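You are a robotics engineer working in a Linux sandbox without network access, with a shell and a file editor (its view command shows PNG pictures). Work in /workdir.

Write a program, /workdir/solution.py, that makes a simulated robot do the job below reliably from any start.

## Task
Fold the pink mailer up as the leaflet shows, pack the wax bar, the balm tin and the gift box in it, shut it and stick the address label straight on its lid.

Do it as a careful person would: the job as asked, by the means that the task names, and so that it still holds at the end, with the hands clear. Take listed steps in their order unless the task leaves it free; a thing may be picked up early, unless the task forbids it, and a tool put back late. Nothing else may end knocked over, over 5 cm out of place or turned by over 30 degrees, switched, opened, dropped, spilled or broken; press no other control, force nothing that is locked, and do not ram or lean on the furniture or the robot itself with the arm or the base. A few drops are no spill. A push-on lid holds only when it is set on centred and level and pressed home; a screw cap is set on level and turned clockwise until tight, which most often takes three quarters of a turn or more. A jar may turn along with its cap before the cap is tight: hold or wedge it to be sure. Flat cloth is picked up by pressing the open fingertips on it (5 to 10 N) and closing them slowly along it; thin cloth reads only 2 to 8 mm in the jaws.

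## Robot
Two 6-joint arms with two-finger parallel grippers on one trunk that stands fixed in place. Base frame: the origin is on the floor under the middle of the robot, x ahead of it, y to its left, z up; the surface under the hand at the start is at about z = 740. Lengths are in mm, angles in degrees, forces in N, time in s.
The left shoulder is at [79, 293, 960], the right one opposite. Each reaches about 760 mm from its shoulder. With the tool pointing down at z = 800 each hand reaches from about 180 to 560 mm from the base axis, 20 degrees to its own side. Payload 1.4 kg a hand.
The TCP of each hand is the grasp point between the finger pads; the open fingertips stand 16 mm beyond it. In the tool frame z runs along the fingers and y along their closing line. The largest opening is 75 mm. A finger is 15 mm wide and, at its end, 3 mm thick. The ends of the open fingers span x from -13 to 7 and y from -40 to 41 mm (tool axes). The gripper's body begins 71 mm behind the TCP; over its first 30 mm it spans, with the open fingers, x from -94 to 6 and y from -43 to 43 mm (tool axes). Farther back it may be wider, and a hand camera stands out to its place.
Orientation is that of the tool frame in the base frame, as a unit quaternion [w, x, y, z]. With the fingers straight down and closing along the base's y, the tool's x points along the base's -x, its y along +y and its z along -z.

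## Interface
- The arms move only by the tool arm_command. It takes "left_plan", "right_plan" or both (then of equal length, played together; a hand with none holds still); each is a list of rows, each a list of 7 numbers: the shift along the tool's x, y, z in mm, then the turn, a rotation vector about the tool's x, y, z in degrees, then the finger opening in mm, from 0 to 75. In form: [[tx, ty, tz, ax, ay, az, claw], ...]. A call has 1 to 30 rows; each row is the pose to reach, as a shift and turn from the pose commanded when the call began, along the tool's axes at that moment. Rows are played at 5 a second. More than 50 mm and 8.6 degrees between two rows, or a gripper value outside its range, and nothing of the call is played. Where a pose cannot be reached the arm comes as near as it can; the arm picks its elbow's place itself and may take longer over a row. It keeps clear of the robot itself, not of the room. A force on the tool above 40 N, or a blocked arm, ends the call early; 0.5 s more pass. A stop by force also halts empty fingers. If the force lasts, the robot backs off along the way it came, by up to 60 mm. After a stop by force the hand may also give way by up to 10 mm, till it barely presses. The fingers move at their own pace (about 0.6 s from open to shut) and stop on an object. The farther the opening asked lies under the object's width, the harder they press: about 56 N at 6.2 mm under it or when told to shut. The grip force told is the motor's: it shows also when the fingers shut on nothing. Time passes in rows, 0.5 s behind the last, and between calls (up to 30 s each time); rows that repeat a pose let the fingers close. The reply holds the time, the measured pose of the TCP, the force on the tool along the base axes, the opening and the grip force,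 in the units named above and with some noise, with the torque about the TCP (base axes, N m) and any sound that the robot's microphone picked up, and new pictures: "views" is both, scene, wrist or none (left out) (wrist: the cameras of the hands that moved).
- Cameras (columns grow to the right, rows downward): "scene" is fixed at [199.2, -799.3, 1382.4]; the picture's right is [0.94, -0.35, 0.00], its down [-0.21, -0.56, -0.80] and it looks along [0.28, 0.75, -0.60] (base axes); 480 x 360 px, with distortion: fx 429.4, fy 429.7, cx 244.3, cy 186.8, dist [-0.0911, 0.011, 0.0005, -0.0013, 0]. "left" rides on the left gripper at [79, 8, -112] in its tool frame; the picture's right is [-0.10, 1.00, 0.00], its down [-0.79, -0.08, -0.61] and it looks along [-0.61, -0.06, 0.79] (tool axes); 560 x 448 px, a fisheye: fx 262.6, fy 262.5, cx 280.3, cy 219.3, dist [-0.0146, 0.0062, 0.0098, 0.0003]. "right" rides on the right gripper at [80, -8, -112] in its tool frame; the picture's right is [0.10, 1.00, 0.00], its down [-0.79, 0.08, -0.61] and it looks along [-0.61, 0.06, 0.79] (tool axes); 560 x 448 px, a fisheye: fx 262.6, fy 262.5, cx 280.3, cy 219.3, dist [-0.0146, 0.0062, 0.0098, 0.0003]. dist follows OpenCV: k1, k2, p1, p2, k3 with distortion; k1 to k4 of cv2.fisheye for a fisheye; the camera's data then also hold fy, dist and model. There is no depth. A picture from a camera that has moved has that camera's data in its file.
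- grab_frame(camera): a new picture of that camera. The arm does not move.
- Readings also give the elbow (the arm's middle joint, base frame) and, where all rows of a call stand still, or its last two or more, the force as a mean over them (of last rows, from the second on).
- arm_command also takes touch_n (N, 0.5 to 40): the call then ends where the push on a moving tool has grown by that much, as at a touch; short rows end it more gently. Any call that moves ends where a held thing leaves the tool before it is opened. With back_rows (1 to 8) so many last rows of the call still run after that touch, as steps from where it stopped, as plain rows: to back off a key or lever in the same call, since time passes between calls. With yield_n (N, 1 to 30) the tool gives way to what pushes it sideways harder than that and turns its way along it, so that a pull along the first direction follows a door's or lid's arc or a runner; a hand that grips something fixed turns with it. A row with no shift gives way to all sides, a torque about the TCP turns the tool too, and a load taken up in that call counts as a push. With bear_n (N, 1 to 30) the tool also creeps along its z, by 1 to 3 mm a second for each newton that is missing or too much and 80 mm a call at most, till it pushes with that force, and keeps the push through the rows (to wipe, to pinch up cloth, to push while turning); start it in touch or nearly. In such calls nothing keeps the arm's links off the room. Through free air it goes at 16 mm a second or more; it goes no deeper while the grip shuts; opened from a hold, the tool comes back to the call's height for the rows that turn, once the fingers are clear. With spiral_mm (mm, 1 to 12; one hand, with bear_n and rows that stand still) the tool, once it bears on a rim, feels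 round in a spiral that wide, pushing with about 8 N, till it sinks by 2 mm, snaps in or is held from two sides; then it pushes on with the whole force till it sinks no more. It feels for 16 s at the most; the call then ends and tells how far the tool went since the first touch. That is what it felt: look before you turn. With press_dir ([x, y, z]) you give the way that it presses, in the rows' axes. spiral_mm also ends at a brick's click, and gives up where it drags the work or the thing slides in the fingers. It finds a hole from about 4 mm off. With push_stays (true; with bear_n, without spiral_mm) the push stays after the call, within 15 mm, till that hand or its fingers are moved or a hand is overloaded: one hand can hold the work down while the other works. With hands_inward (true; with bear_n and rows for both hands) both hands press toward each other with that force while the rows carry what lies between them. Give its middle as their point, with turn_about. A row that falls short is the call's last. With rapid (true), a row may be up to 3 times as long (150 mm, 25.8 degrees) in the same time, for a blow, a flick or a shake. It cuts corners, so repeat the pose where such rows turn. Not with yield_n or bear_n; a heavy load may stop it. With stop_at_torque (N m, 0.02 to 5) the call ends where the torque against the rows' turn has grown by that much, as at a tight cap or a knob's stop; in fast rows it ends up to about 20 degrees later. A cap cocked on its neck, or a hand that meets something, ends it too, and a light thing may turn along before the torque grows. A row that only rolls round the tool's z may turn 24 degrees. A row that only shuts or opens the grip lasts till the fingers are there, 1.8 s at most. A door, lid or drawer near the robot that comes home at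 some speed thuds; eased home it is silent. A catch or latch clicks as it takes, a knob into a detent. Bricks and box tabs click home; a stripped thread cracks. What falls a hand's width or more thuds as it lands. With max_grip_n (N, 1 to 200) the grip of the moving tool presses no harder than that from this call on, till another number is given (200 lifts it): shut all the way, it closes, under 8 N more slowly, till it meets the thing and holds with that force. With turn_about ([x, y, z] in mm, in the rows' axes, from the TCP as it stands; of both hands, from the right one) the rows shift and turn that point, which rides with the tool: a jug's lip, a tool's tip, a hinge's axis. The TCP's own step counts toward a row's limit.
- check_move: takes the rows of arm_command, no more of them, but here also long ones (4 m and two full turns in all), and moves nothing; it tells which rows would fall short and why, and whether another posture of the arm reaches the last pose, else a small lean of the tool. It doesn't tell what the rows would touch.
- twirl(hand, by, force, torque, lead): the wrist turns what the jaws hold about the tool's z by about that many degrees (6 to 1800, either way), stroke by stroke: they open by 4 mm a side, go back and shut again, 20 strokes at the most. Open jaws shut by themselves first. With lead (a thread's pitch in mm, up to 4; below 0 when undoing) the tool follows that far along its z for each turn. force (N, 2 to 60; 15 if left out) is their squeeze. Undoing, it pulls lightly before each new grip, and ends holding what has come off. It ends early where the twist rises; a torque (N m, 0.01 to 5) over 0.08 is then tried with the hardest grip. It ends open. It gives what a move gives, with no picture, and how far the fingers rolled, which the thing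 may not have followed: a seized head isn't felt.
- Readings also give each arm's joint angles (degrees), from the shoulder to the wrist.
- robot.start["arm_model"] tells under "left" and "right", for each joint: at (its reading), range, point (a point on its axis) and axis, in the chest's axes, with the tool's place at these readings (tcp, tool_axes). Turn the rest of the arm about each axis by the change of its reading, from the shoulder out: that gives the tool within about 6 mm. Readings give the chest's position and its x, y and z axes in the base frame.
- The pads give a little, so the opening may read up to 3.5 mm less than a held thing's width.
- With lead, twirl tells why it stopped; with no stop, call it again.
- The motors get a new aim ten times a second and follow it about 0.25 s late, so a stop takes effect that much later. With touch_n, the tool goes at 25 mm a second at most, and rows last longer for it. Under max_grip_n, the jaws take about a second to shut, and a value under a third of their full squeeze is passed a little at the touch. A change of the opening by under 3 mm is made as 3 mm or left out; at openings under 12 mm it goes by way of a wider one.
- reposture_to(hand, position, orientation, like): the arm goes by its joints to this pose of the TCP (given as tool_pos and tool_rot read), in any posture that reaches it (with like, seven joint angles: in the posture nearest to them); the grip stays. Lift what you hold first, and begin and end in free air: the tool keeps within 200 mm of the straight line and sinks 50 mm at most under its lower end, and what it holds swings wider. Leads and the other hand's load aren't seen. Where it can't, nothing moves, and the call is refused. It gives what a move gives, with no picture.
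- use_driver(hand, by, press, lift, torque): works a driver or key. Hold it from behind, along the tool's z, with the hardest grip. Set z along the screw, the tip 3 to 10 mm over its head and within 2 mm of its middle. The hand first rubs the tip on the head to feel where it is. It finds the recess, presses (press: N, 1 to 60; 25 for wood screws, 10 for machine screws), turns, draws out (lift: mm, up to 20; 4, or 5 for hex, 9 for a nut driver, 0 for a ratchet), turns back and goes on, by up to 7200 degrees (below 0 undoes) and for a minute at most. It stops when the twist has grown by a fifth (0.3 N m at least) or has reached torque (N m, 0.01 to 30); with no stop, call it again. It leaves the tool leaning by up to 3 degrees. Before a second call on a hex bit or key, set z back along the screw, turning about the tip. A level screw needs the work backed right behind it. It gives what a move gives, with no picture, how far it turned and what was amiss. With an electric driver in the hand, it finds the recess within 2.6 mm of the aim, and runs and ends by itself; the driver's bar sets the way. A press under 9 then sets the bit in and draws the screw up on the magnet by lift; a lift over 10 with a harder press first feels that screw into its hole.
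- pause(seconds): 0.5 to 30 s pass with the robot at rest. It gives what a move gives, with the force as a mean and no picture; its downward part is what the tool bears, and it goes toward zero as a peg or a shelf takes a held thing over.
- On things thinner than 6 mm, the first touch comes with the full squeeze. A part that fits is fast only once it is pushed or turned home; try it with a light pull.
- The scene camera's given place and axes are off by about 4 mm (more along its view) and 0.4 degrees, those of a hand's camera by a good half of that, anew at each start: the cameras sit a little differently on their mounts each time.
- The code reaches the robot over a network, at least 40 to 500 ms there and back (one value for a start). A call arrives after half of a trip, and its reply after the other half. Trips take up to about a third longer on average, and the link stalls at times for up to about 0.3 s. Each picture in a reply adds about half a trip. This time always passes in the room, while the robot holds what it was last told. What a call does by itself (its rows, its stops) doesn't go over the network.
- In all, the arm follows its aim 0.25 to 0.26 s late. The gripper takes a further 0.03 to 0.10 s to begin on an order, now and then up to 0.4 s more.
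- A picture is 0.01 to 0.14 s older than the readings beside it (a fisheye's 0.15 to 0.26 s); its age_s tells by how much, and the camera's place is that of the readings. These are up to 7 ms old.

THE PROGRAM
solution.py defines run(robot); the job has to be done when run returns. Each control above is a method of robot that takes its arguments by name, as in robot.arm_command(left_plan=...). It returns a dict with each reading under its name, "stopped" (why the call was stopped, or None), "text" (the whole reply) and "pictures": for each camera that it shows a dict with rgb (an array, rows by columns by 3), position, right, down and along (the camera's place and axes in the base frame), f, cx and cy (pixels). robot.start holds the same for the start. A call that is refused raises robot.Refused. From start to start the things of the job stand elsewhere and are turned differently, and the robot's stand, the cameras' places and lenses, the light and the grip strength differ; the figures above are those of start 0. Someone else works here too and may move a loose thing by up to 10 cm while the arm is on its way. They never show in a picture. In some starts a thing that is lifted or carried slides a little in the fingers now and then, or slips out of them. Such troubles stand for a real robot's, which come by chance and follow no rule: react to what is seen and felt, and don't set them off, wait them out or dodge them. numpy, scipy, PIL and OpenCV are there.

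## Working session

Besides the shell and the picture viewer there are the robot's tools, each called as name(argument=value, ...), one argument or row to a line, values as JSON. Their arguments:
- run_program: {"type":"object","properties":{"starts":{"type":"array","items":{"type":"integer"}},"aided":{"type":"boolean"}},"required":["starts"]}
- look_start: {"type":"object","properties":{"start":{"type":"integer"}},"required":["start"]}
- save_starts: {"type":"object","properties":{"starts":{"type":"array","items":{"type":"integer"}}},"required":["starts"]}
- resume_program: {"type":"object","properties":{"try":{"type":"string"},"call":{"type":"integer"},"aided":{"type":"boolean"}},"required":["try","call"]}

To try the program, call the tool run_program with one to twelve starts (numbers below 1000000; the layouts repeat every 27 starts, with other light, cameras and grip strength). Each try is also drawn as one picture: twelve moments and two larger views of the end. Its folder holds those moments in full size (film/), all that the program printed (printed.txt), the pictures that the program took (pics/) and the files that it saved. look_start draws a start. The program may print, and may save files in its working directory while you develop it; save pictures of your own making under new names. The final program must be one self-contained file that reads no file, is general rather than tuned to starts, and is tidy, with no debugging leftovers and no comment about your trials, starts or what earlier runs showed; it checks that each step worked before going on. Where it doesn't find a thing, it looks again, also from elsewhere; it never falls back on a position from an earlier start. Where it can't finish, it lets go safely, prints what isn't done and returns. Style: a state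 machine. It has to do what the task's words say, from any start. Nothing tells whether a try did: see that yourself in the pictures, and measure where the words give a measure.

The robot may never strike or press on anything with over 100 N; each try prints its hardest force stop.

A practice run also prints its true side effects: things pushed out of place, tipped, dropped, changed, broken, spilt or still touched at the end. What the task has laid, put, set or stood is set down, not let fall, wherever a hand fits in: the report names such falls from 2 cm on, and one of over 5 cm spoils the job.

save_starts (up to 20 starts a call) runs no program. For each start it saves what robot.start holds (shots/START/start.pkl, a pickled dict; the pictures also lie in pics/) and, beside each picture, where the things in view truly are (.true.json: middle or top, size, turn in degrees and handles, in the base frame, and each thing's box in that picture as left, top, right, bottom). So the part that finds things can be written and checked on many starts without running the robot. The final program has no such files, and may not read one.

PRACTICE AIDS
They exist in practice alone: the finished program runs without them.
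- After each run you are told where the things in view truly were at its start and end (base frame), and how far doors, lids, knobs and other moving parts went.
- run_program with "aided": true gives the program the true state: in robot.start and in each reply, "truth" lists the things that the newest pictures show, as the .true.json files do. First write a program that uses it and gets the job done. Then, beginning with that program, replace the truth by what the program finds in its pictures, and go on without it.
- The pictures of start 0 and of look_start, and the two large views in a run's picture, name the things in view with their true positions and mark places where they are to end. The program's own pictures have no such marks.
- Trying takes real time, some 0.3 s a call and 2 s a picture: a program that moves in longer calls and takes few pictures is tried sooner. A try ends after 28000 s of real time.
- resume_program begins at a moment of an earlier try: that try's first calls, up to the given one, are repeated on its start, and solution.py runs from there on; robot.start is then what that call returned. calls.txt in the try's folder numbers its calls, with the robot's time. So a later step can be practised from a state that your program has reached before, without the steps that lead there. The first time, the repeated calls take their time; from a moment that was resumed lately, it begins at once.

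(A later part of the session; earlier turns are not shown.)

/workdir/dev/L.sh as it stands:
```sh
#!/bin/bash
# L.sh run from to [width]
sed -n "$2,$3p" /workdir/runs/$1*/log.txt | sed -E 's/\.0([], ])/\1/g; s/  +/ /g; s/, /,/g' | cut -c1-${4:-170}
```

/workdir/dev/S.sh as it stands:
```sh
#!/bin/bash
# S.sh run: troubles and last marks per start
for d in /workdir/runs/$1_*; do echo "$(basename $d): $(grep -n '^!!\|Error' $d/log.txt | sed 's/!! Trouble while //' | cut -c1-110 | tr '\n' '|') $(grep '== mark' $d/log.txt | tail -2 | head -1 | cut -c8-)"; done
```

run_program(
  starts=[1,2,3,4,5,6],
  aided=true,
)

```text
start 1: the program ran to its end; ended at 800 s after 352 calls; force stops 0; side effects: order box front is still touched; picture: runs/111_start1/film.png
truly, at the start (base frame, mm): pink mailer middle [430.0, -45.0, 741.0], turned -74.0 degrees; wax bar middle [477.0, 277.0, 753.0], turned -96.0 degrees; pink mailer inside top [434.0, -44.0, 743.0], turned -74.0 degrees; balm tin middle [389.0, 282.0, 753.0], turned -85.0 degrees; gift box middle [565.0, 272.0, 753.0], turned -89.0 degrees; address label middle [472.0, -365.0, 815.0], turned -92.0 degrees; label feeder middle [510.0, -366.0, 777.0], turned -92.0 degrees; pink mailer right inner wall middle [483.0, -235.0, 741.0], turned to 0.0 degrees (shut 90.0, open 0.0); orange t-shirt middle [661.0, -569.0, 770.0], its own corners (two of the hem, then the upper outer ends) [[673.0, -601.0, 749.0], [679.0, -575.0, 741.0], [748.0, -511.0, 741.0], [562.0, -596.0, 742.0]], the middle of its top edge [645.0, -526.0, 742.0], 22% lying open; pink mailer right front ear middle [377.0, -180.0, 741.0], turned to -0.0 degrees (shut 90.0, open 0.0); pink mailer right wall top middle [474.0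, -201.0, 741.0], turned to 0.0 degrees (shut 90.0, open 0.0); order tray middle [477.0, 277.0, 744.0], turned -93.0 degrees; pink mailer right outer wall middle [464.0, -167.0, 741.0], turned to -0.0 degrees (shut 90.0, open 0.0)
truly, at the end (base frame, mm): pink mailer middle [439.0, -9.0, 772.0], turned -79.0 degrees; wax bar middle [477.0, 277.0, 753.0], turned -96.0 degrees; balm tin middle [389.0, 282.0, 753.0], turned -85.0 degrees; gift box middle [565.0, 272.0, 753.0], turned -89.0 degrees; address label middle [472.0, -365.0, 815.0], turned -92.0 degrees; pink mailer left front ear middle [412.0, 77.0, 815.0], turned to 89.5 degrees (shut 90.0, open 0.0); pink mailer left wall top middle [456.0, 86.0, 826.0], turned to 92.5 degrees (shut 90.0, open 0.0); pink mailer left outer wall middle [438.0, 86.0, 799.0], turned to 89.6 degrees (shut 90.0, open 0.0); pink mailer left inner wall middle [439.0, 79.0, 799.0], turned to 86.9 degrees (shut 90.0, open 0.0); pink mailer front wall middle [410.0, -15.0, 829.0], turned to 90.4 degrees (shut 90.0, open 0.0); pink mailer right front ear middle [448.0, -103.0, 815.0], turned to 82.5 degrees (shut 90.0, open 0.0); pink mailer back wall middle [505.0, 4.0, 768.0], turned to 86.7 degrees (shut 90.0, open 0.0); pink mailer right back ear middle [504.0, -96.0, 780.0], turned to 72.3 degrees (shut 90.0, open 0.0); pink mailer right outer wall middle [469.0, -130.0, 781.0], turned to 19.7 degrees (shut 90.0, open 0.0); pink mailer left lid wing middle [555.0, 122.0, 782.0], turned to 0.3 degrees (shut 90.0, open 0.0); pink mailer right wall top middle [482.0, -162.0, 791.0], turned to 0.7 degrees (shut 90.0, open 0.0)
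truly, parts that move: pink mailer right inner wall turns from 90 (shut) to 0 (open) degrees: 0 at the start, 0 to 4.5 on the way, 0.8 at the end; pink mailer right front ear turns from 90 (shut) to 0 (open) degrees: -0 at the start, -23.6 to 141.5 on the way, 82.5 at the end; pink mailer right wall top turns from 90 (shut) to 0 (open) degrees: 0 at the start, 0 to 5.4 on the way, 0.7 at the end; pink mailer right outer wall turns from 90 (shut) to 0 (open) degrees: -0 at the start, -0 to 95.5 on the way, 19.7 at the end; pink mailer front wall turns from 90 (shut) to 0 (open) degrees: 0 at the start, 0 to 145.1 on the way, 90.4 at the end; pink mailer left front ear turns from 90 (shut) to 0 (open) degrees: -0 at the start, -23.6 to 155.9 on the way, 89.5 at the end; pink mailer right back ear turns from 90 (shut) to 0 (open) degrees: 0 at the start, 0 to 143.2 on the way, 72.3 at the end; pink mailer back wall turns from 90 (shut) to 0 (open) degrees: -0 at the start, -0 to 88.4 on the way, 86.7 at the end

start 2: the program ran to its end; ended at 333 s after 145 calls; force stops 0; side effects: none; picture: runs/111_start2/film.png
truly, at the start (base frame, mm): pink mailer middle [358.0, -97.0, 741.0], turned -100.0 degrees; wax bar middle [405.0, 232.0, 753.0], turned -88.0 degrees; pink mailer inside top [362.0, -98.0, 743.0], turned -100.0 degrees; balm tin middle [318.0, 224.0, 753.0], turned -77.0 degrees; gift box middle [493.0, 240.0, 753.0], turned -81.0 degrees; address label middle [403.0, -415.0, 815.0], turned -79.0 degrees; pink mailer left inner wall middle [391.0, 97.0, 741.0], turned to 0.0 degrees (shut 90.0, open 0.0); pink mailer left front ear middle [291.0, 31.0, 741.0], turned to -0.0 degrees (shut 90.0, open 0.0); pink mailer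 left wall top middle [385.0, 62.0, 741.0], turned to 0.0 degrees (shut 90.0, open 0.0); pink mailer left outer wall middle [379.0, 27.0, 741.0], turned to -0.0 degrees (shut 90.0, open 0.0); order tray middle [405.0, 232.0, 744.0], turned -85.0 degrees; pink mailer front wall middle [270.0, -82.0, 741.0], turned to 0.0 degrees (shut 90.0, open 0.0); pink mailer left back ear middle [464.0, 1.0, 741.0], turned to 0.0 degrees (shut 90.0, open 0.0); pink mailer right front ear middle [252.0, -195.0, 741.0], turned to -0.0 degrees (shut 90.0, open 0.0); pink mailer right outer wall middle [336.0, -221.0, 741.0], turned to -0.0 degrees (shut 90.0, open 0.0); pink mailer right wall top middle [330.0, -257.0, 741.0], turned to 0.0 degrees (shut 90.0, open 0.0)
truly, at the end (base frame, mm): pink mailer middle [369.0, -79.0, 742.0], turned -96.0 degrees; wax bar middle [405.0, 232.0, 753.0], turned -88.0 degrees; pink mailer inside top [373.0, -80.0, 743.0], turned -96.0 degrees; balm tin middle [318.0, 224.0, 753.0], turned -77.0 degrees; gift box middle [493.0, 240.0, 753.0], turned -81.0 degrees; address label middle [403.0, -415.0, 815.0], turned -79.0 degrees; pink mailer right wall top middle [353.0, -240.0, 742.0], turned to 0.2 degrees (shut 90.0, open 0.0); pink mailer left wall top middle [386.0, 82.0, 742.0], turned to 0.2 degrees (shut 90.0, open 0.0); pink mailer right inner wall middle [349.0, -275.0, 742.0], turned to -0.0 degrees (shut 90.0, open 0.0); pink mailer right outer wall middle [356.0, -204.0, 742.0], turned to -0.0 degrees (shut 90.0, open 0.0); pink mailer left outer wall middle [382.0, 46.0, 742.0], turned to -0.0 degrees (shut 90.0, open 0.0); pink mailer left inner wall middle [389.0, 117.0, 742.0], turned to -0.0 degrees (shut 90.0, open 0.0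); pink mailer left front ear middle [294.0, 44.0, 742.0], turned to 0.0 degrees (shut 90.0, open 0.0); pink mailer right back ear middle [445.0, -202.0, 742.0], turned to 0.0 degrees (shut 90.0, open 0.0); pink mailer right front ear middle [270.0, -185.0, 742.0], turned to 0.0 degrees (shut 90.0, open 0.0); pink mailer left back ear middle [468.0, 26.0, 742.0], turned to 0.0 degrees (shut 90.0, open 0.0)
truly, parts that move: pink mailer left inner wall turns from 90 (shut) to 0 (open) degrees: 0 at the start, 0 to 0 on the way, -0 at the end; pink mailer left front ear turns from 90 (shut) to 0 (open) degrees: -0 at the start, -0 to -0 on the way, 0 at the end; pink mailer left wall top turns from 90 (shut) to 0 (open) degrees: 0 at the start, 0 to 0.2 on the way, 0.2 at the end; pink mailer left outer wall turns from 90 (shut) to 0 (open) degrees: -0 at the start, -0 to -0 on the way, -0 at the end; pink mailer front wall turns from 90 (shut) to 0 (open) degrees: 0 at the start, 0 to 0 on the way, 0 at the end; pink mailer left back ear turns from 90 (shut) to 0 (open) degrees: 0 at the start, 0 to 0 on the way, 0 at the end; pink mailer right front ear turns from 90 (shut) to 0 (open) degrees: -0 at the start, -0 to -0 on the way, 0 at the end; pink mailer right outer wall turns from 90 (shut) to 0 (open) degrees: -0 at the start, -0 to -0 on the way, -0 at the end

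start 3: the program ran to its end; ended at 608 s after 258 calls; force stops 0; side effects: none; picture: runs/111_start3/film.png
truly, at the start (base frame, mm): pink mailer middle [412.0, -94.0, 741.0], turned -110.0 degrees; wax bar middle [451.0, 249.0, 753.0], turned -87.0 degrees; pink mailer inside top [416.0, -95.0, 743.0], turned -110.0 degrees; balm tin middle [363.0, 240.0, 753.0], turned -76.0 degrees; gift box middle [538.0, 258.0, 753.0], turned -80.0 degrees; address label middle [419.0, -426.0, 815.0], turned -83.0 degrees; label feeder middle [457.0, -422.0, 777.0], turned -83.0 degrees; pink mailer left front ear middle [368.0, 44.0, 741.0], turned to -0.0 degrees (shut 90.0, open 0.0); order tray middle [451.0, 249.0, 744.0], turned -84.0 degrees; pink mailer left inner wall middle [478.0, 92.0, 741.0], turned to 0.0 degrees (shut 90.0, open 0.0); pink mailer left wall top middle [467.0, 59.0, 741.0], turned to 0.0 degrees (shut 90.0, open 0.0); pink mailer right inner wall middle [345.0, -279.0, 741.0], turned to 0.0 degrees (shut 90.0, open 0.0); pink mailer left outer wall middle [454.0, 25.0, 741.0], turned to -0.0 degrees (shut 90.0, open 0.0); pink mailer front wall middle [328.0, -64.0, 741.0], turned to 0.0 degrees (shut 90.0, open 0.0); pink mailer right wall top middle [357.0, -246.0, 741.0], turned to 0.0 degrees (shut 90.0, open 0.0); orange t-shirt middle [611.0, -619.0, 770.0], its own corners (two of the hem, then the upper outer ends) [[623.0, -651.0, 749.0], [629.0, -625.0, 741.0], [698.0, -561.0, 741.0], [512.0, -646.0, 742.0]], the middle of its top edge [595.0, -576.0, 742.0], 22% lying open
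truly, at the end (base frame, mm): pink mailer middle [421.0, -29.0, 758.0], turned -90.0 degrees; wax bar middle [451.0, 249.0, 753.0], turned -87.0 degrees; pink mailer inside top [425.0, -29.0, 758.0], turned -90.0 degrees; balm tin middle [363.0, 240.0, 753.0], turned -76.0 degrees; gift box middle [538.0, 258.0, 753.0], turned -80.0 degrees; address label middle [419.0, -426.0, 815.0], turned -83.0 degrees; pink mailer right front ear middle [390.0, -123.0, 807.0], turned to 81.0 degrees (shut 90.0, open 0.0); pink mailer right wall top middle [435.0, -171.0, 804.0], turned to 1.1 degrees (shut 90.0, open 0.0); pink mailer right inner wall middle [443.0, -196.0, 828.0], turned to 1.1 degrees (shut 90.0, open 0.0); pink mailer right outer wall middle [428.0, -145.0, 780.0], turned to 43.9 degrees (shut 90.0, open 0.0); pink mailer left wall top middle [432.0, 120.0, 797.0], turned to 0.9 degrees (shut 90.0, open 0.0); pink mailer left front ear middle [389.0, 66.0, 807.0], turned to 78.0 degrees (shut 90.0, open 0.0); pink mailer left inner wall middle [438.0, 148.0, 818.0], turned to 1.0 degrees (shut 90.0, open 0.0); pink mailer left outer wall middle [426.0, 91.0, 777.0], turned to 36.2 degrees (shut 90.0, open 0.0); pink mailer right back ear middle [506.0, -125.0, 766.0], turned to 73.9 degrees (shut 90.0, open 0.0); pink mailer left back ear middle [505.0, 76.0, 762.0], turned to 54.5 degrees (shut 90.0, open 0.0)
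truly, parts that move: pink mailer left front ear turns from 90 (shut) to 0 (open) degrees: -0 at the start, -22 to 130.4 on the way, 78 at the end; pink mailer left inner wall turns from 90 (shut) to 0 (open) degrees: 0 at the start, 0 to 4.7 on the way, 1 at the end; pink mailer left wall top turns from 90 (shut) to 0 (open) degrees: 0 at the start, 0 to 5.6 on the way, 0.9 at the end; pink mailer right inner wall turns from 90 (shut) to 0 (open) degrees: 0 at the start, 0 to 4.7 on the way, 1.1 at the end; pink mailer left outer wall turns from 90 (shut) to 0 (open) degrees: -0 at the start, -0 to 94.8 on the way, 36.2 at the end; pink mailer front wall turns from 90 (shut) to 0 (open) degrees: 0 at the start, 0 to 144.5 on the way, 69.9 at the end; pink mailer right wall top turns from 90 (shut) to 0 (open) degrees: 0 at the start, 0 to 5.7 on the way, 1.1 at the end; pink mailer right front ear turns from 90 (shut) to 0 (open) degrees: -0 at the start, -22 to 139.8 on the way, 81 at the end

start 4: the program ran to its end; ended at 936 s after 407 calls; force stops 0; side effects: none; picture: runs/111_start4/film.png
truly, at the start (base frame, mm): pink mailer middle [452.0, -150.0, 741.0], turned -86.0 degrees; wax bar middle [523.0, 169.0, 753.0], turned -98.0 degrees; pink mailer inside top [456.0, -150.0, 743.0], turned -86.0 degrees; balm tin middle [436.0, 177.0, 753.0], turned -87.0 degrees; gift box middle [611.0, 162.0, 753.0], turned -91.0 degrees; address label middle [502.0, -453.0, 815.0], turned -115.0 degrees; pink mailer front wall middle [364.0, -156.0, 741.0], turned to 0.0 degrees (shut 90.0, open 0.0); pink mailer right front ear middle [372.0, -271.0, 741.0], turned to -0.0 degrees (shut 90.0, open 0.0); pink mailer right outer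 wall middle [460.0, -276.0, 741.0], turned to -0.0 degrees (shut 90.0, open 0.0); pink mailer left front ear middle [358.0, -41.0, 741.0], turned to -0.0 degrees (shut 90.0, open 0.0); pink mailer right wall top middle [462.0, -312.0, 741.0], turned to 0.0 degrees (shut 90.0, open 0.0); pink mailer left outer wall middle [444.0, -25.0, 741.0], turned to -0.0 degrees (shut 90.0, open 0.0); pink mailer right inner wall middle [464.0, -347.0, 741.0], turned to 0.0 degrees (shut 90.0, open 0.0); pink mailer back wall middle [541.0, -145.0, 741.0], turned to -0.0 degrees (shut 90.0, open 0.0); pink mailer right back ear middle [547.0, -260.0, 741.0], turned to 0.0 degrees (shut 90.0, open 0.0); pink mailer left wall top middle [442.0, 11.0, 741.0], turned to 0.0 degrees (shut 90.0, open 0.0)
truly, at the end (base frame, mm): pink mailer middle [416.0, -33.0, 741.0], turned -81.0 degrees; wax bar middle [424.0, -22.0, 752.0], turned 7.0 degrees; balm tin middle [401.0, 24.0, 752.0], turned 179.0 degrees; gift box middle [415.0, -72.0, 752.0], turned -173.0 degrees; address label middle [502.0, -453.0, 815.0], turned -115.0 degrees; pink mailer right lid wing middle [468.0, -121.0, 862.0], turned to 56.7 degrees (shut 90.0, open 0.0); pink mailer left lid wing middle [437.0, 67.0, 862.0], turned to 57.9 degrees (shut 90.0, open 0.0); pink mailer right wall top middle [431.0, -122.0, 807.0], turned to 89.5 degrees (shut 90.0, open 0.0); pink mailer right outer wall middle [431.0, -125.0, 774.0], turned to 89.6 degrees (shut 90.0, open 0.0); pink mailer right inner wall middle [430.0, -118.0, 775.0], turned to 89.9 degrees (shut 90.0, open 0.0); pink mailer left wall top middle [401.0, 57.0, 807.0], turned to 89.4 degrees (shut 90.0, open 0.0); pink mailer tuck flap middle [474.0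, -23.0, 945.0], turned to -0.0 degrees (shut 90.0, open 0.0); pink mailer lid middle [472.0, -23.0, 861.0], turned to -1.9 degrees (shut 90.0, open 0.0); pink mailer left outer wall middle [401.0, 60.0, 774.0], turned to 89.6 degrees (shut 90.0, open 0.0); pink mailer left inner wall middle [402.0, 53.0, 775.0], turned to 90.0 degrees (shut 90.0, open 0.0); order tray middle [523.0, 169.0, 744.0], turned -95.0 degrees
truly, parts that move: pink mailer front wall turns from 90 (shut) to 0 (open) degrees: 0 at the start, 0 to 143.5 on the way, 89.3 at the end; pink mailer right front ear turns from 90 (shut) to 0 (open) degrees: -0 at the start, -19.2 to 148 on the way, 89.5 at the end; pink mailer right outer wall turns from 90 (shut) to 0 (open) degrees: -0 at the start, -0 to 96.3 on the way, 89.6 at the end; pink mailer left front ear turns from 90 (shut) to 0 (open) degrees: -0 at the start, -19.2 to 147.7 on the way, 89.5 at the end; pink mailer right wall top turns from 90 (shut) to 0 (open) degrees: 0 at the start, 0 to 98.1 on the way, 89.5 at the end; pink mailer left outer wall turns from 90 (shut) to 0 (open) degrees: -0 at the start, -0 to 94.9 on the way, 89.6 at the end; pink mailer right inner wall turns from 90 (shut) to 0 (open) degrees: 0 at the start, 0 to 107.3 on the way, 89.9 at the end; pink mailer back wall turns from 90 (shut) to 0 (open) degrees: -0 at the start, -0.1 to 89.3 on the way, 89.3 at the end

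start 5: the program ran to its end; ended at 802 s after 347 calls; force stops 0; side effects: none; picture: runs/111_start5/film.png
truly, at the start (base frame, mm): pink mailer middle [426.0, -121.0, 741.0], turned -109.0 degrees; wax bar middle [521.0, 218.0, 753.0], turned -119.0 degrees; pink mailer inside top [430.0, -123.0, 743.0], turned -109.0 degrees; balm tin middle [442.0, 256.0, 753.0], turned -108.0 degrees; gift box middle [601.0, 180.0, 753.0], turned -112.0 degrees; address label middle [473.0, -466.0, 815.0], turned -75.0 degrees; label feeder middle [510.0, -456.0, 777.0], turned -75.0 degrees; pink mailer right inner wall middle [363.0, -308.0, 741.0], turned to 0.0 degrees (shut 90.0, open 0.0); pink mailer right wall top middle [375.0, -275.0, 741.0], turned to 0.0 degrees (shut 90.0, open 0.0); pink mailer right outer wall middle [386.0, -241.0, 741.0], turned to -0.0 degrees (shut 90.0, open 0.0); pink mailer right back ear middle [473.0, -258.0, 741.0], turned to 0.0 degrees (shut 90.0, open 0.0); pink mailer right front ear middle [306.0, -203.0, 741.0], turned to -0.0 degrees (shut 90.0, open 0.0); orange t-shirt middle [661.0, -669.0, 770.0], its own corners (two of the hem, then the upper outer ends) [[673.0, -701.0, 749.0], [679.0, -675.0, 741.0], [748.0, -611.0, 741.0], [562.0, -696.0, 742.0]], the middle of its top edge [645.0, -626.0, 742.0], 22% lying open; pink mailer right lid wing middle [560.0, -278.0, 741.0], turned to 0.0 degrees (shut 90.0, open 0.0); order tray middle [521.0, 218.0, 744.0], turned -116.0 degrees
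truly, at the end (base frame, mm): pink mailer middle [420.0, -14.0, 741.0], turned -88.0 degrees; wax bar middle [521.0, 218.0, 753.0], turned -119.0 degrees; pink mailer inside top [424.0, -14.0, 743.0], turned -88.0 degrees; balm tin middle [442.0, 256.0, 753.0], turned -108.0 degrees; gift box middle [601.0, 180.0, 753.0], turned -112.0 degrees; address label middle [473.0, -466.0, 815.0], turned -75.0 degrees; pink mailer right wall top middle [423.0, -104.0, 806.0], turned to 91.1 degrees (shut 90.0, open 0.0); pink mailer right inner wall middle [423.0, -100.0, 774.0], turned to 88.3 degrees (shut 90.0, open 0.0); pink mailer right outer wall middle [423.0, -107.0, 774.0], turned to 89.6 degrees (shut 90.0, open 0.0); pink mailer right front ear middle [391.0, -105.0, 773.0], turned to 89.5 degrees (shut 90.0, open 0.0); pink mailer right lid wing middle [508.0, -117.0, 854.0], turned to 0.0 degrees (shut 90.0, open 0.0); pink mailer front wall middle [364.0, -15.0, 774.0], turned to 89.5 degrees (shut 90.0, open 0.0); pink mailer left wall top middle [418.0, 76.0, 807.0], turned to 89.0 degrees (shut 90.0, open 0.0); pink mailer back wall middle [477.0, -12.0, 774.0], turned to 89.4 degrees (shut 90.0, open 0.0); pink mailer lid middle [505.0, -11.0, 854.0], turned to -29.3 degrees (shut 90.0, open 0.0); pink mailer left front ear middle [386.0, 75.0, 773.0], turned to 89.5 degrees (shut 90.0, open 0.0)
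truly, parts that move: pink mailer right inner wall turns from 90 (shut) to 0 (open) degrees: 0 at the start, 0 to 108.2 on the way, 88.3 at the end; pink mailer right wall top turns from 90 (shut) to 0 (open) degrees: 0 at the start, 0 to 97.9 on the way, 91.1 at the end; pink mailer right outer wall turns from 90 (shut) to 0 (open) degrees: -0 at the start, -0 to 95.7 on the way, 89.6 at the end; pink mailer right back ear turns from 90 (shut) to 0 (open) degrees: 0 at the start, 0 to 145.8 on the way, 89.5 at the end; pink mailer right front ear turns from 90 (shut) to 0 (open) degrees: -0 at the start, -24.1 to 143.6 on the way, 89.5 at the end; pink mailer right lid wing turns from 90 (shut) to 0 (open) degrees: 0 at the start, 0 to 0.1 on the way, 0 at the end; pink mailer left front ear turns from 90 (shut) to 0 (open) degrees: -0 at the start, -24.1 to 165.7 on the way, 89.5 at the end; pink mailer left inner wall turns from 90 (shut) to 0 (open) degrees: 0 at the start, 0 to 106.6 on the way, 90.3 at the end

start 6: the program ran to its end; ended at 234 s after 132 calls; force stops 0; side effects: none; picture: runs/111_start6/film.png
truly, at the start (base frame, mm): pink mailer middle [373.0, -148.0, 741.0], turned -65.0 degrees; wax bar middle [467.0, 194.0, 753.0], turned -86.0 degrees; pink mailer inside top [377.0, -147.0, 743.0], turned -65.0 degrees; balm tin middle [379.0, 183.0, 753.0], turned -75.0 degrees; gift box middle [554.0, 205.0, 753.0], turned -79.0 degrees; address label middle [425.0, -460.0, 815.0], turned -108.0 degrees; pink mailer front wall middle [293.0, -186.0, 741.0], turned to 0.0 degrees (shut 90.0, open 0.0); pink mailer right front ear middle [342.0, -290.0, 741.0], turned to -0.0 degrees (shut 90.0, open 0.0); pink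 mailer right outer wall middle [426.0, -263.0, 741.0], turned to -0.0 degrees (shut 90.0, open 0.0); pink mailer right wall top middle [441.0, -295.0, 741.0], turned to 0.0 degrees (shut 90.0, open 0.0); pink mailer right inner wall middle [456.0, -327.0, 741.0], turned to 0.0 degrees (shut 90.0, open 0.0); pink mailer right back ear middle [501.0, -216.0, 741.0], turned to 0.0 degrees (shut 90.0, open 0.0); pink mailer back wall middle [454.0, -111.0, 741.0], turned to -0.0 degrees (shut 90.0, open 0.0); pink mailer left front ear middle [245.0, -81.0, 741.0], turned to -0.0 degrees (shut 90.0, open 0.0); pink mailer left outer wall middle [320.0, -34.0, 741.0], turned to -0.0 degrees (shut 90.0, open 0.0); pink mailer left wall top middle [305.0, -1.0, 741.0], turned to 0.0 degrees (shut 90.0, open 0.0)
truly, at the end (base frame, mm): pink mailer middle [373.0, -148.0, 741.0], turned -65.0 degrees; wax bar middle [467.0, 194.0, 753.0], turned -86.0 degrees; pink mailer inside top [377.0, -147.0, 743.0], turned -65.0 degrees; balm tin middle [379.0, 183.0, 753.0], turned -75.0 degrees; gift box middle [554.0, 205.0, 753.0], turned -79.0 degrees; address label middle [425.0, -460.0, 815.0], turned -108.0 degrees; pink mailer left wall top middle [305.0, -1.0, 741.0], turned to 0.0 degrees (shut 90.0, open 0.0); pink mailer left inner wall middle [290.0, 30.0, 741.0], turned to 0.0 degrees (shut 90.0, open 0.0); pink mailer left outer wall middle [320.0, -34.0, 741.0], turned to -0.0 degrees (shut 90.0, open 0.0); pink mailer right wall top middle [441.0, -295.0, 741.0], turned to 0.0 degrees (shut 90.0, open 0.0); pink mailer right outer wall middle [426.0, -263.0, 741.0], turned to -0.0 degrees (shut 90.0, open 0.0); pink mailer right inner wall middle [456.0, -327.0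, 741.0], turned to 0.0 degrees (shut 90.0, open 0.0); pink mailer left front ear middle [245.0, -81.0, 741.0], turned to -0.0 degrees (shut 90.0, open 0.0); pink mailer right front ear middle [342.0, -290.0, 741.0], turned to -0.0 degrees (shut 90.0, open 0.0); pink mailer right back ear middle [501.0, -216.0, 741.0], turned to 0.0 degrees (shut 90.0, open 0.0); pink mailer left back ear middle [404.0, -7.0, 741.0], turned to 0.0 degrees (shut 90.0, open 0.0)
truly, parts that move: pink mailer front wall turns from 90 (shut) to 0 (open) degrees: 0 at the start, 0 to 0 on the way, 0 at the end; pink mailer right front ear turns from 90 (shut) to 0 (open) degrees: -0 at the start, -0 to -0 on the way, -0 at the end; pink mailer right outer wall turns from 90 (shut) to 0 (open) degrees: -0 at the start, -0 to -0 on the way, -0 at the end; pink mailer right wall top turns from 90 (shut) to 0 (open) degrees: 0 at the start, 0 to 0 on the way, 0 at the end; pink mailer right inner wall turns from 90 (shut) to 0 (open) degrees: 0 at the start, 0 to 0 on the way, 0 at the end; pink mailer right back ear turns from 90 (shut) to 0 (open) degrees: 0 at the start, 0 to 0 on the way, 0 at the end; pink mailer back wall turns from 90 (shut) to 0 (open) degrees: -0 at the start, -0 to -0 on the way, -0 at the end; pink mailer left front ear turns from 90 (shut) to 0 (open) degrees: -0 at the start, -0 to -0 on the way, -0 at the end
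```

```bash
cd /workdir && dev/S.sh 111
```

```text
111_start1: 39:folding the left ears: the left back ear has slipped off the finger.|70:raising the back wall: the back wall does not come up.|120:rolling the right wall: the right wall is not between the fingers.|128:rolling the right wall: the right wall is not between the fingers.|136:rolling the right wall: the right wall is not between the fingers.|137:!! Not done: rolling the right wall, and the steps after it.|  None 352 t 800.3
111_start2: 20:placing the blank: the blank does not come along.|33:placing the blank: the blank does not come along.|46:placing the blank: the blank does not come along.|47:!! Not done: placing the blank, and the steps after it.|  None 145 t 332.2
111_start3: 39:folding the left ears: the left back ear has slipped off the finger.|77:raising the back wall: the left hand has shut on 0 mm.|82:raising the back wall: the left hand has shut on 1 mm.|86:raising the back wall: the left hand has shut on 0 mm.|87:!! Not done: raising the back wall, and the steps after it.|  None 258 t 607.9
111_start4: 157:squaring the wings: there is no room for the right hand.|162:squaring the wings: there is no room for the right hand.|167:squaring the wings: there is no room for the right hand.|168:!! Not done: squaring the wings, and the steps after it.|  None 407 t 936.1
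111_start5: 96:rolling the right wall: the right wall is not between the fingers.|109:rolling the right wall: the tabs do not click home.|122:rolling the right wall: the tabs do not click home.|123:!! Not done: rolling the right wall, and the steps after it.|  None 347 t 801.8
111_start6: 3:finding the mailer: the pictures of the blank do not agree.|7:finding the mailer: the pictures of the blank do not agree.|11:finding the mailer: the pictures of the blank do not agree.|12:!! Not done: finding the mailer, and the steps after it.|  None 132 t 232.2
```

```bash
cd /workdir && dev/L.sh 111_start6 1 11 150; grep -h calibrated runs/111_start[1-5]/log.txt | sed -E 's/ +/ /g'; dev/L.sh 111_start2 10 24 190; grep -h -B1 -A1 dragged runs/111_start[1345]/log.txt runs/070_*/log.txt | sed -E 's/ +/ /g' | cut -c1-130 | grep -v "^--"
```

```text
blank [ 382. -140. 740.] 27 0.91
calibrated 18 2.21 [ 353.7 -147. 740. ] 24.49 [10.4 -0.9 0. 0. 0. 0.3]
!! Trouble while finding the mailer: the pictures of the blank do not agree.
== mark finding_the_mailer 44 t 75.6
blank [ 382. -136. 740.] 27 0.9
calibrated 18 2.11 [ 353.6 -146.9 740. ] 24.57 [10.4 -0.9 0. 0. 0. 0.3]
!! Trouble while finding the mailer: the pictures of the blank do not agree.
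== mark finding_the_mailer+ 88 t 153.7
blank [ 382. -140. 740.] 27 0.9
calibrated 18 2.15 [ 353.6 -147. 740. ] 24.48 [11. -0.9 0. 0. 0. 0.4]
!! Trouble while finding the mailer: the pictures of the blank do not agree.
calibrated 18 0.99 [431.2 -46.2 740. ] 15.49 [ 0.6 2.7 0. 0. 0. -0.5]
calibrated 18 0.89 [ 353.6 -101. 740. ] -10.06 [-0.2 3.2 0. 0. 0. -0.1]
calibrated 18 1.11 [404.7 -93.2 740. ] -19.63 [0.1 1.3 0. 0. 0. 0. ]
calibrated 18 0.92 [ 447.1 -153.5 740. ] 3.15 [-0.3 2. 0. 0. 0. -0.2]
calibrated 18 0.98 [ 425.9 -120.5 740. ] -18.31 [-1.2 1.2 0. 0. 0. 0. ]
[54] seen (353,-101,-10) [-0.3 0.5 -0. ] sh0.99 
 place [380. -82. 0. -19. 4.]
[57] dragged [368,-79,741] -6 0 | l (0,140,4) (-4,4,-1) F(0,-4,6) w0 r (0,-139,4) (8,5,-1) F(-3,-1,4) w0
[63] seen (364,-83,-6) [-0.1 0.4 0.1] sh0.99 
 place [380. -82. 0. -7. 4.]
[66] dragged | l (0,140,4) (-5,0,-1) F(1,-2,11) w0 r (0,-138,3) (1,2,-2) F(-4,0,8) w0
[72] seen (364,-82,-6) [-0.1 0.8 0. ] sh0.99 
 place [380. -82. 0. -7. 4.]
[75] dragged | l (0,140,4) (-5,1,-1) F(0,-1,10) w0 r (0,-140,4) (-2,1,-1) F(-5,0,6) w0
[81] seen (364,-83,-6) [-0.3 0.4 0. ] sh0.99 
!! Trouble while placing the blank: the blank does not come along.
[84] seen (365,-82,-6) [-0.1 0.9 0.1] sh0.99 
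== mark placing_the_blank+ 84 t 170.2
[86] seen (365,-82,-6) [-0.1 0.9 0.1] sh0.99 
 place [380. -82. 0. -7. 4.]
 place [430. -34. 0. 18. 18.]
[57] dragged [426.0, -37.0, 742.0] 2.0 0 | l (0,140,3) (-4,2,-2) F(-4,-1,8) w0 r (0,-143,4) (-9,-1,-1) F(4,0,6) w0
[63] seen (427,-38,2) [-0.7 0.3 0.1] sh0.99 
 place [420. -66. 0. 9. 14.]
[57] dragged [415.0, -68.0, 741.0] -6.0 0 | l (0,140,3) (-10,8,-2) F(3,-3,5) w0 r (0,-140,4) (4,7,-1) F(-5,-1,6) w0
[63] seen (407,-67,-6) [-0.8 0.7 0.1] sh1.00 
 place [450. -82. 0. 9. 18.]
[57] dragged [449.0, -83.0, 742.0] -1.0 0 | l (0,140,4) (-7,7,-1) F(2,-3,6) w0 r (0,-144,5) (0,3,0) F(-4,-1,7) w0
[63] seen (448,-81,-1) [-1. 1. 0.] sh1.00 
 place [440. -74. 0. -1. 14.]
[57] dragged [426.0, -78.0, 742.0] 3.0 0 | l (0,140,3) (-3,2,-2) F(-4,-1,7) w0 r (0,-140,4) (8,1,-1) F(-4,-2,6) w0
[63] seen (417,-78,3) [-1. 0.9 -0.1] sh0.99 
 place [430. -10. 0. 18. 18.]
[57] dragged [422.0, 1.0, 742.0] 4.0 0 | l (0,140,4) (4,-9,-1) F(-4,3,7) w0 r (0,-133,5) (-3,-2,0) F(3,4,7) w0
[63] seen (427,3,4) [-0.4 0.2 -0.2] sh0.99 
 place [440. -2. 0. 18. 18.]
[91] dragged [434.0, -8.0, 742.0] 0.0 0 | l (0,140,4) (2,-1,-1) F(-5,1,7) w0 r (0,-144,4) (-4,-5,-1) F(2,5,6) w0
[97] seen (439,-6,0) [-0.5 -0.3 -0.1] sh0.99 
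 place [390. 30. 0. 18. 12.]
[57] dragged [374.0, 30.0, 742.0] 4.0 0 | l (0,140,5) (-2,-2,0) F(-4,0,8) w0 r (0,-142,5) (-5,-4,0) F(4,2,7) w0
[63] seen (388,25,4) [-0.3 0.2 0. ] sh1.00 
```

```bash
cd /workdir && wc -l src/* && cat src/30_mailer.py
```

```text
    98 src/10_geom.py
   114 src/15_view.py
   191 src/20_arm.py
   189 src/30_mailer.py
    92 src/35_room.py
   185 src/37_track.py
   119 src/38_wares.py
   189 src/40_motion.py
    72 src/45_plan.py
   143 src/50_job.py
   347 src/60_fold.py
    95 src/70_pack.py
   183 src/80_close.py
    93 src/85_label.py
   374 src/90_states.py
  2484 total

# ---------------------------------------------------------------- the mailer
# Its frame lies on the table under the middle of its floor: x runs from the
# front wall to the lid, y to the left. Outlines are those of the flat blank.

CARD = 3.0
HALF_DEPTH, HALF_WIDTH, WALL = 56.5, 93.3, 65.0
LID_DEPTH, LID_HALF_WIDTH, WING = 109.1, 81.8, 55.7
EAR, EAR_AT, SIDE_FLAP = 51.7, 90.0, 133.9
SIDES = {1: "left", -1: "right"}


def _panels():
    """name -> (parent, point on the crease, crease axis, outline)."""
    def whole(half):
        return half + [(x, -y) for x, y in half[::-1]]

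    rim = HALF_DEPTH + WALL
    lip = rim + LID_DEPTH
    table = {
        "floor": (None, (0, 0), Z, whole([(-HALF_DEPTH, HALF_WIDTH), (HALF_DEPTH, HALF_WIDTH)])),
        "front": ("floor", (-HALF_DEPTH, 0), Y,
                  whole([(-111, 2.5), (-114, 8), (-rim, 10.5), (-rim, EAR_AT), (-HALF_DEPTH, EAR_AT)])),
        "back": ("floor", (HALF_DEPTH, 0), -Y, whole([(HALF_DEPTH, EAR_AT), (rim, EAR_AT)])),
        "lid": ("back", (rim, 0), -Y, whole([(rim, LID_HALF_WIDTH), (lip, LID_HALF_WIDTH)])),
        "tuck": ("lid", (lip, 0), -Y, whole([(lip, 77.4), (270, 77.1), (279, 74.3), (286, 67), (289, 58)])),
    }
    ear = [(58.8, EAR_AT), (59.1, 137.9), (62.6, 141.7), (102.9, 141.7), (117.1, 117), (119.3, EAR_AT)]
    wing = [(123.6, LID_HALF_WIDTH), (124.8, 89), (128.8, 100), (137.3, 112.3), (150.3, 124.6),
            (169.8, 137.5), (204.1, 137.5), (223.7, LID_HALF_WIDTH)]
    for side, name in SIDES.items():
        for part, parent, outline in [
            ("front ear", "front", [(-x, y) for x, y in ear[::-1]]),
            ("back ear", "back", ear),
            ("wing", "lid", wing),
            ("outer", "floor", [(-57.8, HALF_WIDTH), (-57.8, 158.3), (57.8, 158.3), (57.8, HALF_WIDTH)]),
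            ("top", name + " outer", [(-54, 158.3), (-53.8, 165.2), (53.8, 165.2), (54, 158.3)]),
            ("inner", name + " top", [(-53.8, 165.2), (-50.9, 227.2), (50.9, 227.2), (53.8, 165.2)]),
        ]:
            table[f"{name} {part}"] = (parent, (0, side * outline[0][1]), side * X,
                                       [(x, side * y) for x, y in outline][::side])
    return {name: (parent, np.r_[point, CARD / 2], axis, np.array([(x, y, CARD / 2) for x, y in outline]))
            for name, (parent, point, axis, outline) in table.items()}


PANELS = _panels()


def inside(outline, points):
    """Which points lie within a flat outline."""
    x, y = points[..., 0], points[..., 1]
    result = np.zeros(x.shape, bool)
    for a, b in zip(outline, np.roll(outline, 1, 0)):
        if a[1] != b[1]:
            result ^= ((a[1] > y) != (b[1] > y)) & (x < a[0] + (y - a[1]) * (b[0] - a[0]) / (b[1] - a[1]))
    return result


def edge_samples(outline, spacing=4.0):
    """Points along a clockwise outline, each with its tangent and outward direction."""
    rows = []
    for a, b in zip(outline, np.roll(outline, -1, 0)):
        length, along = np.linalg.norm(b - a), unit(b - a)
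        count = int(max(length - 3, 0) / spacing)
        rows += [(a + along * (length / 2 + (i - (count - 1) / 2) * spacing), along, np.cross(Z, along))
                 for i in range(count)]
    return np.array(rows)


def _blank_edge():
    samples = np.vstack([edge_samples(panel[3]) for panel in PANELS.values()])
    for gap in (2, 6):
        beyond = samples[:, 0] + gap * samples[:, 2]
        samples = samples[~np.any([inside(panel[3], beyond) for panel in PANELS.values()], 0)]
    samples[:, 0, 2] = CARD
    return samples


BLANK_EDGE = _blank_edge()


def placed(frame, samples):
    """Edge samples carried to a pose: points, tangents, outward directions."""
    turned = samples @ frame[:3, :3].T
    return turned[:, 0] + frame[:3, 3], turned[:, 1], turned[:, 2]


def panel_poses(frame, angles):
    poses = {"floor": frame}
    for name, (parent, point, axis, _) in PANELS.items():
        if parent:
            poses[name] = poses[parent] @ turn(axis, angles.get(name, 0.0), point)
    return poses


def pink_mask(view):
    red, _, blue = np.moveaxis(view.rgb, -1, 0)
    return (cv2.GaussianBlur(view.pink, (0, 0), 0.8) > 0.065) & (red > blue) & (blue > 0.5 * red) & (red > 85)


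def find_blank(views):
    """Rough pose of the flat blank, and the share of it that was seen."""
    return find_flat([(view, np.where(pink_mask(view), 1.0, -1.0 * (view.light > 85))) for view in views],
                     [([panel[3] for panel in PANELS.values()], 1)], TABLE_Z, range(-180, 180, 3))


def pink_edges(view, points, along, outward, reach):
    """Where pink ends near each edge point: pixels, normals and which were found."""
    pixels, normals = edge_normals(view, points, along, outward)
    line = across(pixels, normals, reach)
    light = sample(view.light, line, 0)
    not_the_hand = light[:, 10:] > 0.55 * light[:, :-10]
    offset, height = strongest(fall(sample(view.pink, line)) * not_the_hand * (light[:, :-10] > 60))
    return pixels + normals * offset[:, None], normals, height > 0.055


def camera_over_blank(view, blank):
    """The camera's pose in the flat blank's frame, with a root of its information."""
    for reach in (36, 24, 12, 5, 3):
        points, along, outward = placed(blank, BLANK_EDGE)
        pixels, normals, found = pink_edges(view, points, along, outward, reach)
        local = apply(inverse(view.pose), points[found])

        def misses(six):
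            return ((view.lens(apply(inverse(nudge(six)), local)) - pixels[found]) * normals[found]).sum(1)

        six, information = settle(misses, np.zeros(6), 0, [4, 4, 4, 1.5, 1.5, 1.5], reach / 5)
        view.pose = view.pose @ nudge(six)
    if np.sum(np.abs(misses(six)) < 0.7) < 90:
        return None
    covariance = np.linalg.inv(information) + np.diag([0.4] * 3 + [0.1] * 3)**2
    return inverse(blank) @ view.pose, np.linalg.cholesky(np.linalg.inv(covariance)).T


def finger_edges(opening):
    """Edge samples of the fingers' outer sides, as the hand's camera sees them."""
    rows = [((5.8, 0, 15.2), Y, Z)] * 4 * int(opening < 2)
    for z in np.r_[11:-11:-3, -17:-43:-3]:
        y, slope = (5.28 - 0.18 * z, -0.18) if z > -13 else (2.3 - 0.42 * z, -0.42)
        rows += [((5.8, side * (y + opening / 2), z), (0, side * slope, 1), side * Y) for side in SIDES]
    return np.array(rows, float).transpose(1, 0, 2)


def mount_from_fingers(arm, views):
    """Shift of a hand's camera on its mount, from where the fingers show."""
    x = mean = np.array([0, 0, 0, -2.07])        # the last is the overlap of shut fingers

    def edges(view, x):
        view.pose = pose(x[:3]) @ arm.mount
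        return finger_edges(view.opening if view.opening > 2 else min(x[3], 0))

    def misses(x):
        parts = []
        for view, pixels, normals, found in seen:
            points = edges(view, x)[0]
            parts.append(((view.project(points) - pixels) * normals).sum(1)[found])
        return np.hstack(parts)

    for reach in (12, 8, 4, 3):
        seen = []
        for view in views:
            pixels, normals = edge_normals(view, *edges(view, x))
            offset, height = strongest(-fall(sample(view.light, across(pixels, normals, reach))))
            seen.append((view, pixels + normals * offset[:, None], normals, height > 35))
        x = settle(misses, x, mean, [2.5, 2.5, 2.5, 0.4], reach / 6)[0]
    return x[:3]


def calibrate_arms(arms, sights, mounts, blank):
    """Set the arms' errors from camera poses over the blank; gives its pose and the misfit."""
    size = len(Arm.ERROR_MEAN)

    def misses(x):
        frame = blank @ shift(x[-3], x[-2]) @ turn(Z, x[-1])
        parts = []
        for arm, errors in zip(arms, x[:-3].reshape(-1, size)):
            arm.errors = errors
            parts.append((errors[15:18] - mounts[arm]) / 0.5)
        for view, camera, root in sights:
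            expected = view.arm.true_pose(view.q, view.slack) @ view.arm.true_mount
            parts.append(root @ difference(frame @ camera, expected))
        return np.hstack(parts)

    mean = np.r_[Arm.ERROR_MEAN, Arm.ERROR_MEAN, 0, 0, 0]
    spread = np.r_[Arm.ERROR_SPREAD, Arm.ERROR_SPREAD, 50, 50, 20]
    x = settle(misses, mean, mean, spread, 1000, 2)[0]
    x = settle(misses, x, mean, spread, 4, 2)[0]
    return blank @ shift(x[-3], x[-2]) @ turn(Z, x[-1]), np.sqrt(np.mean(misses(x)**2))
```

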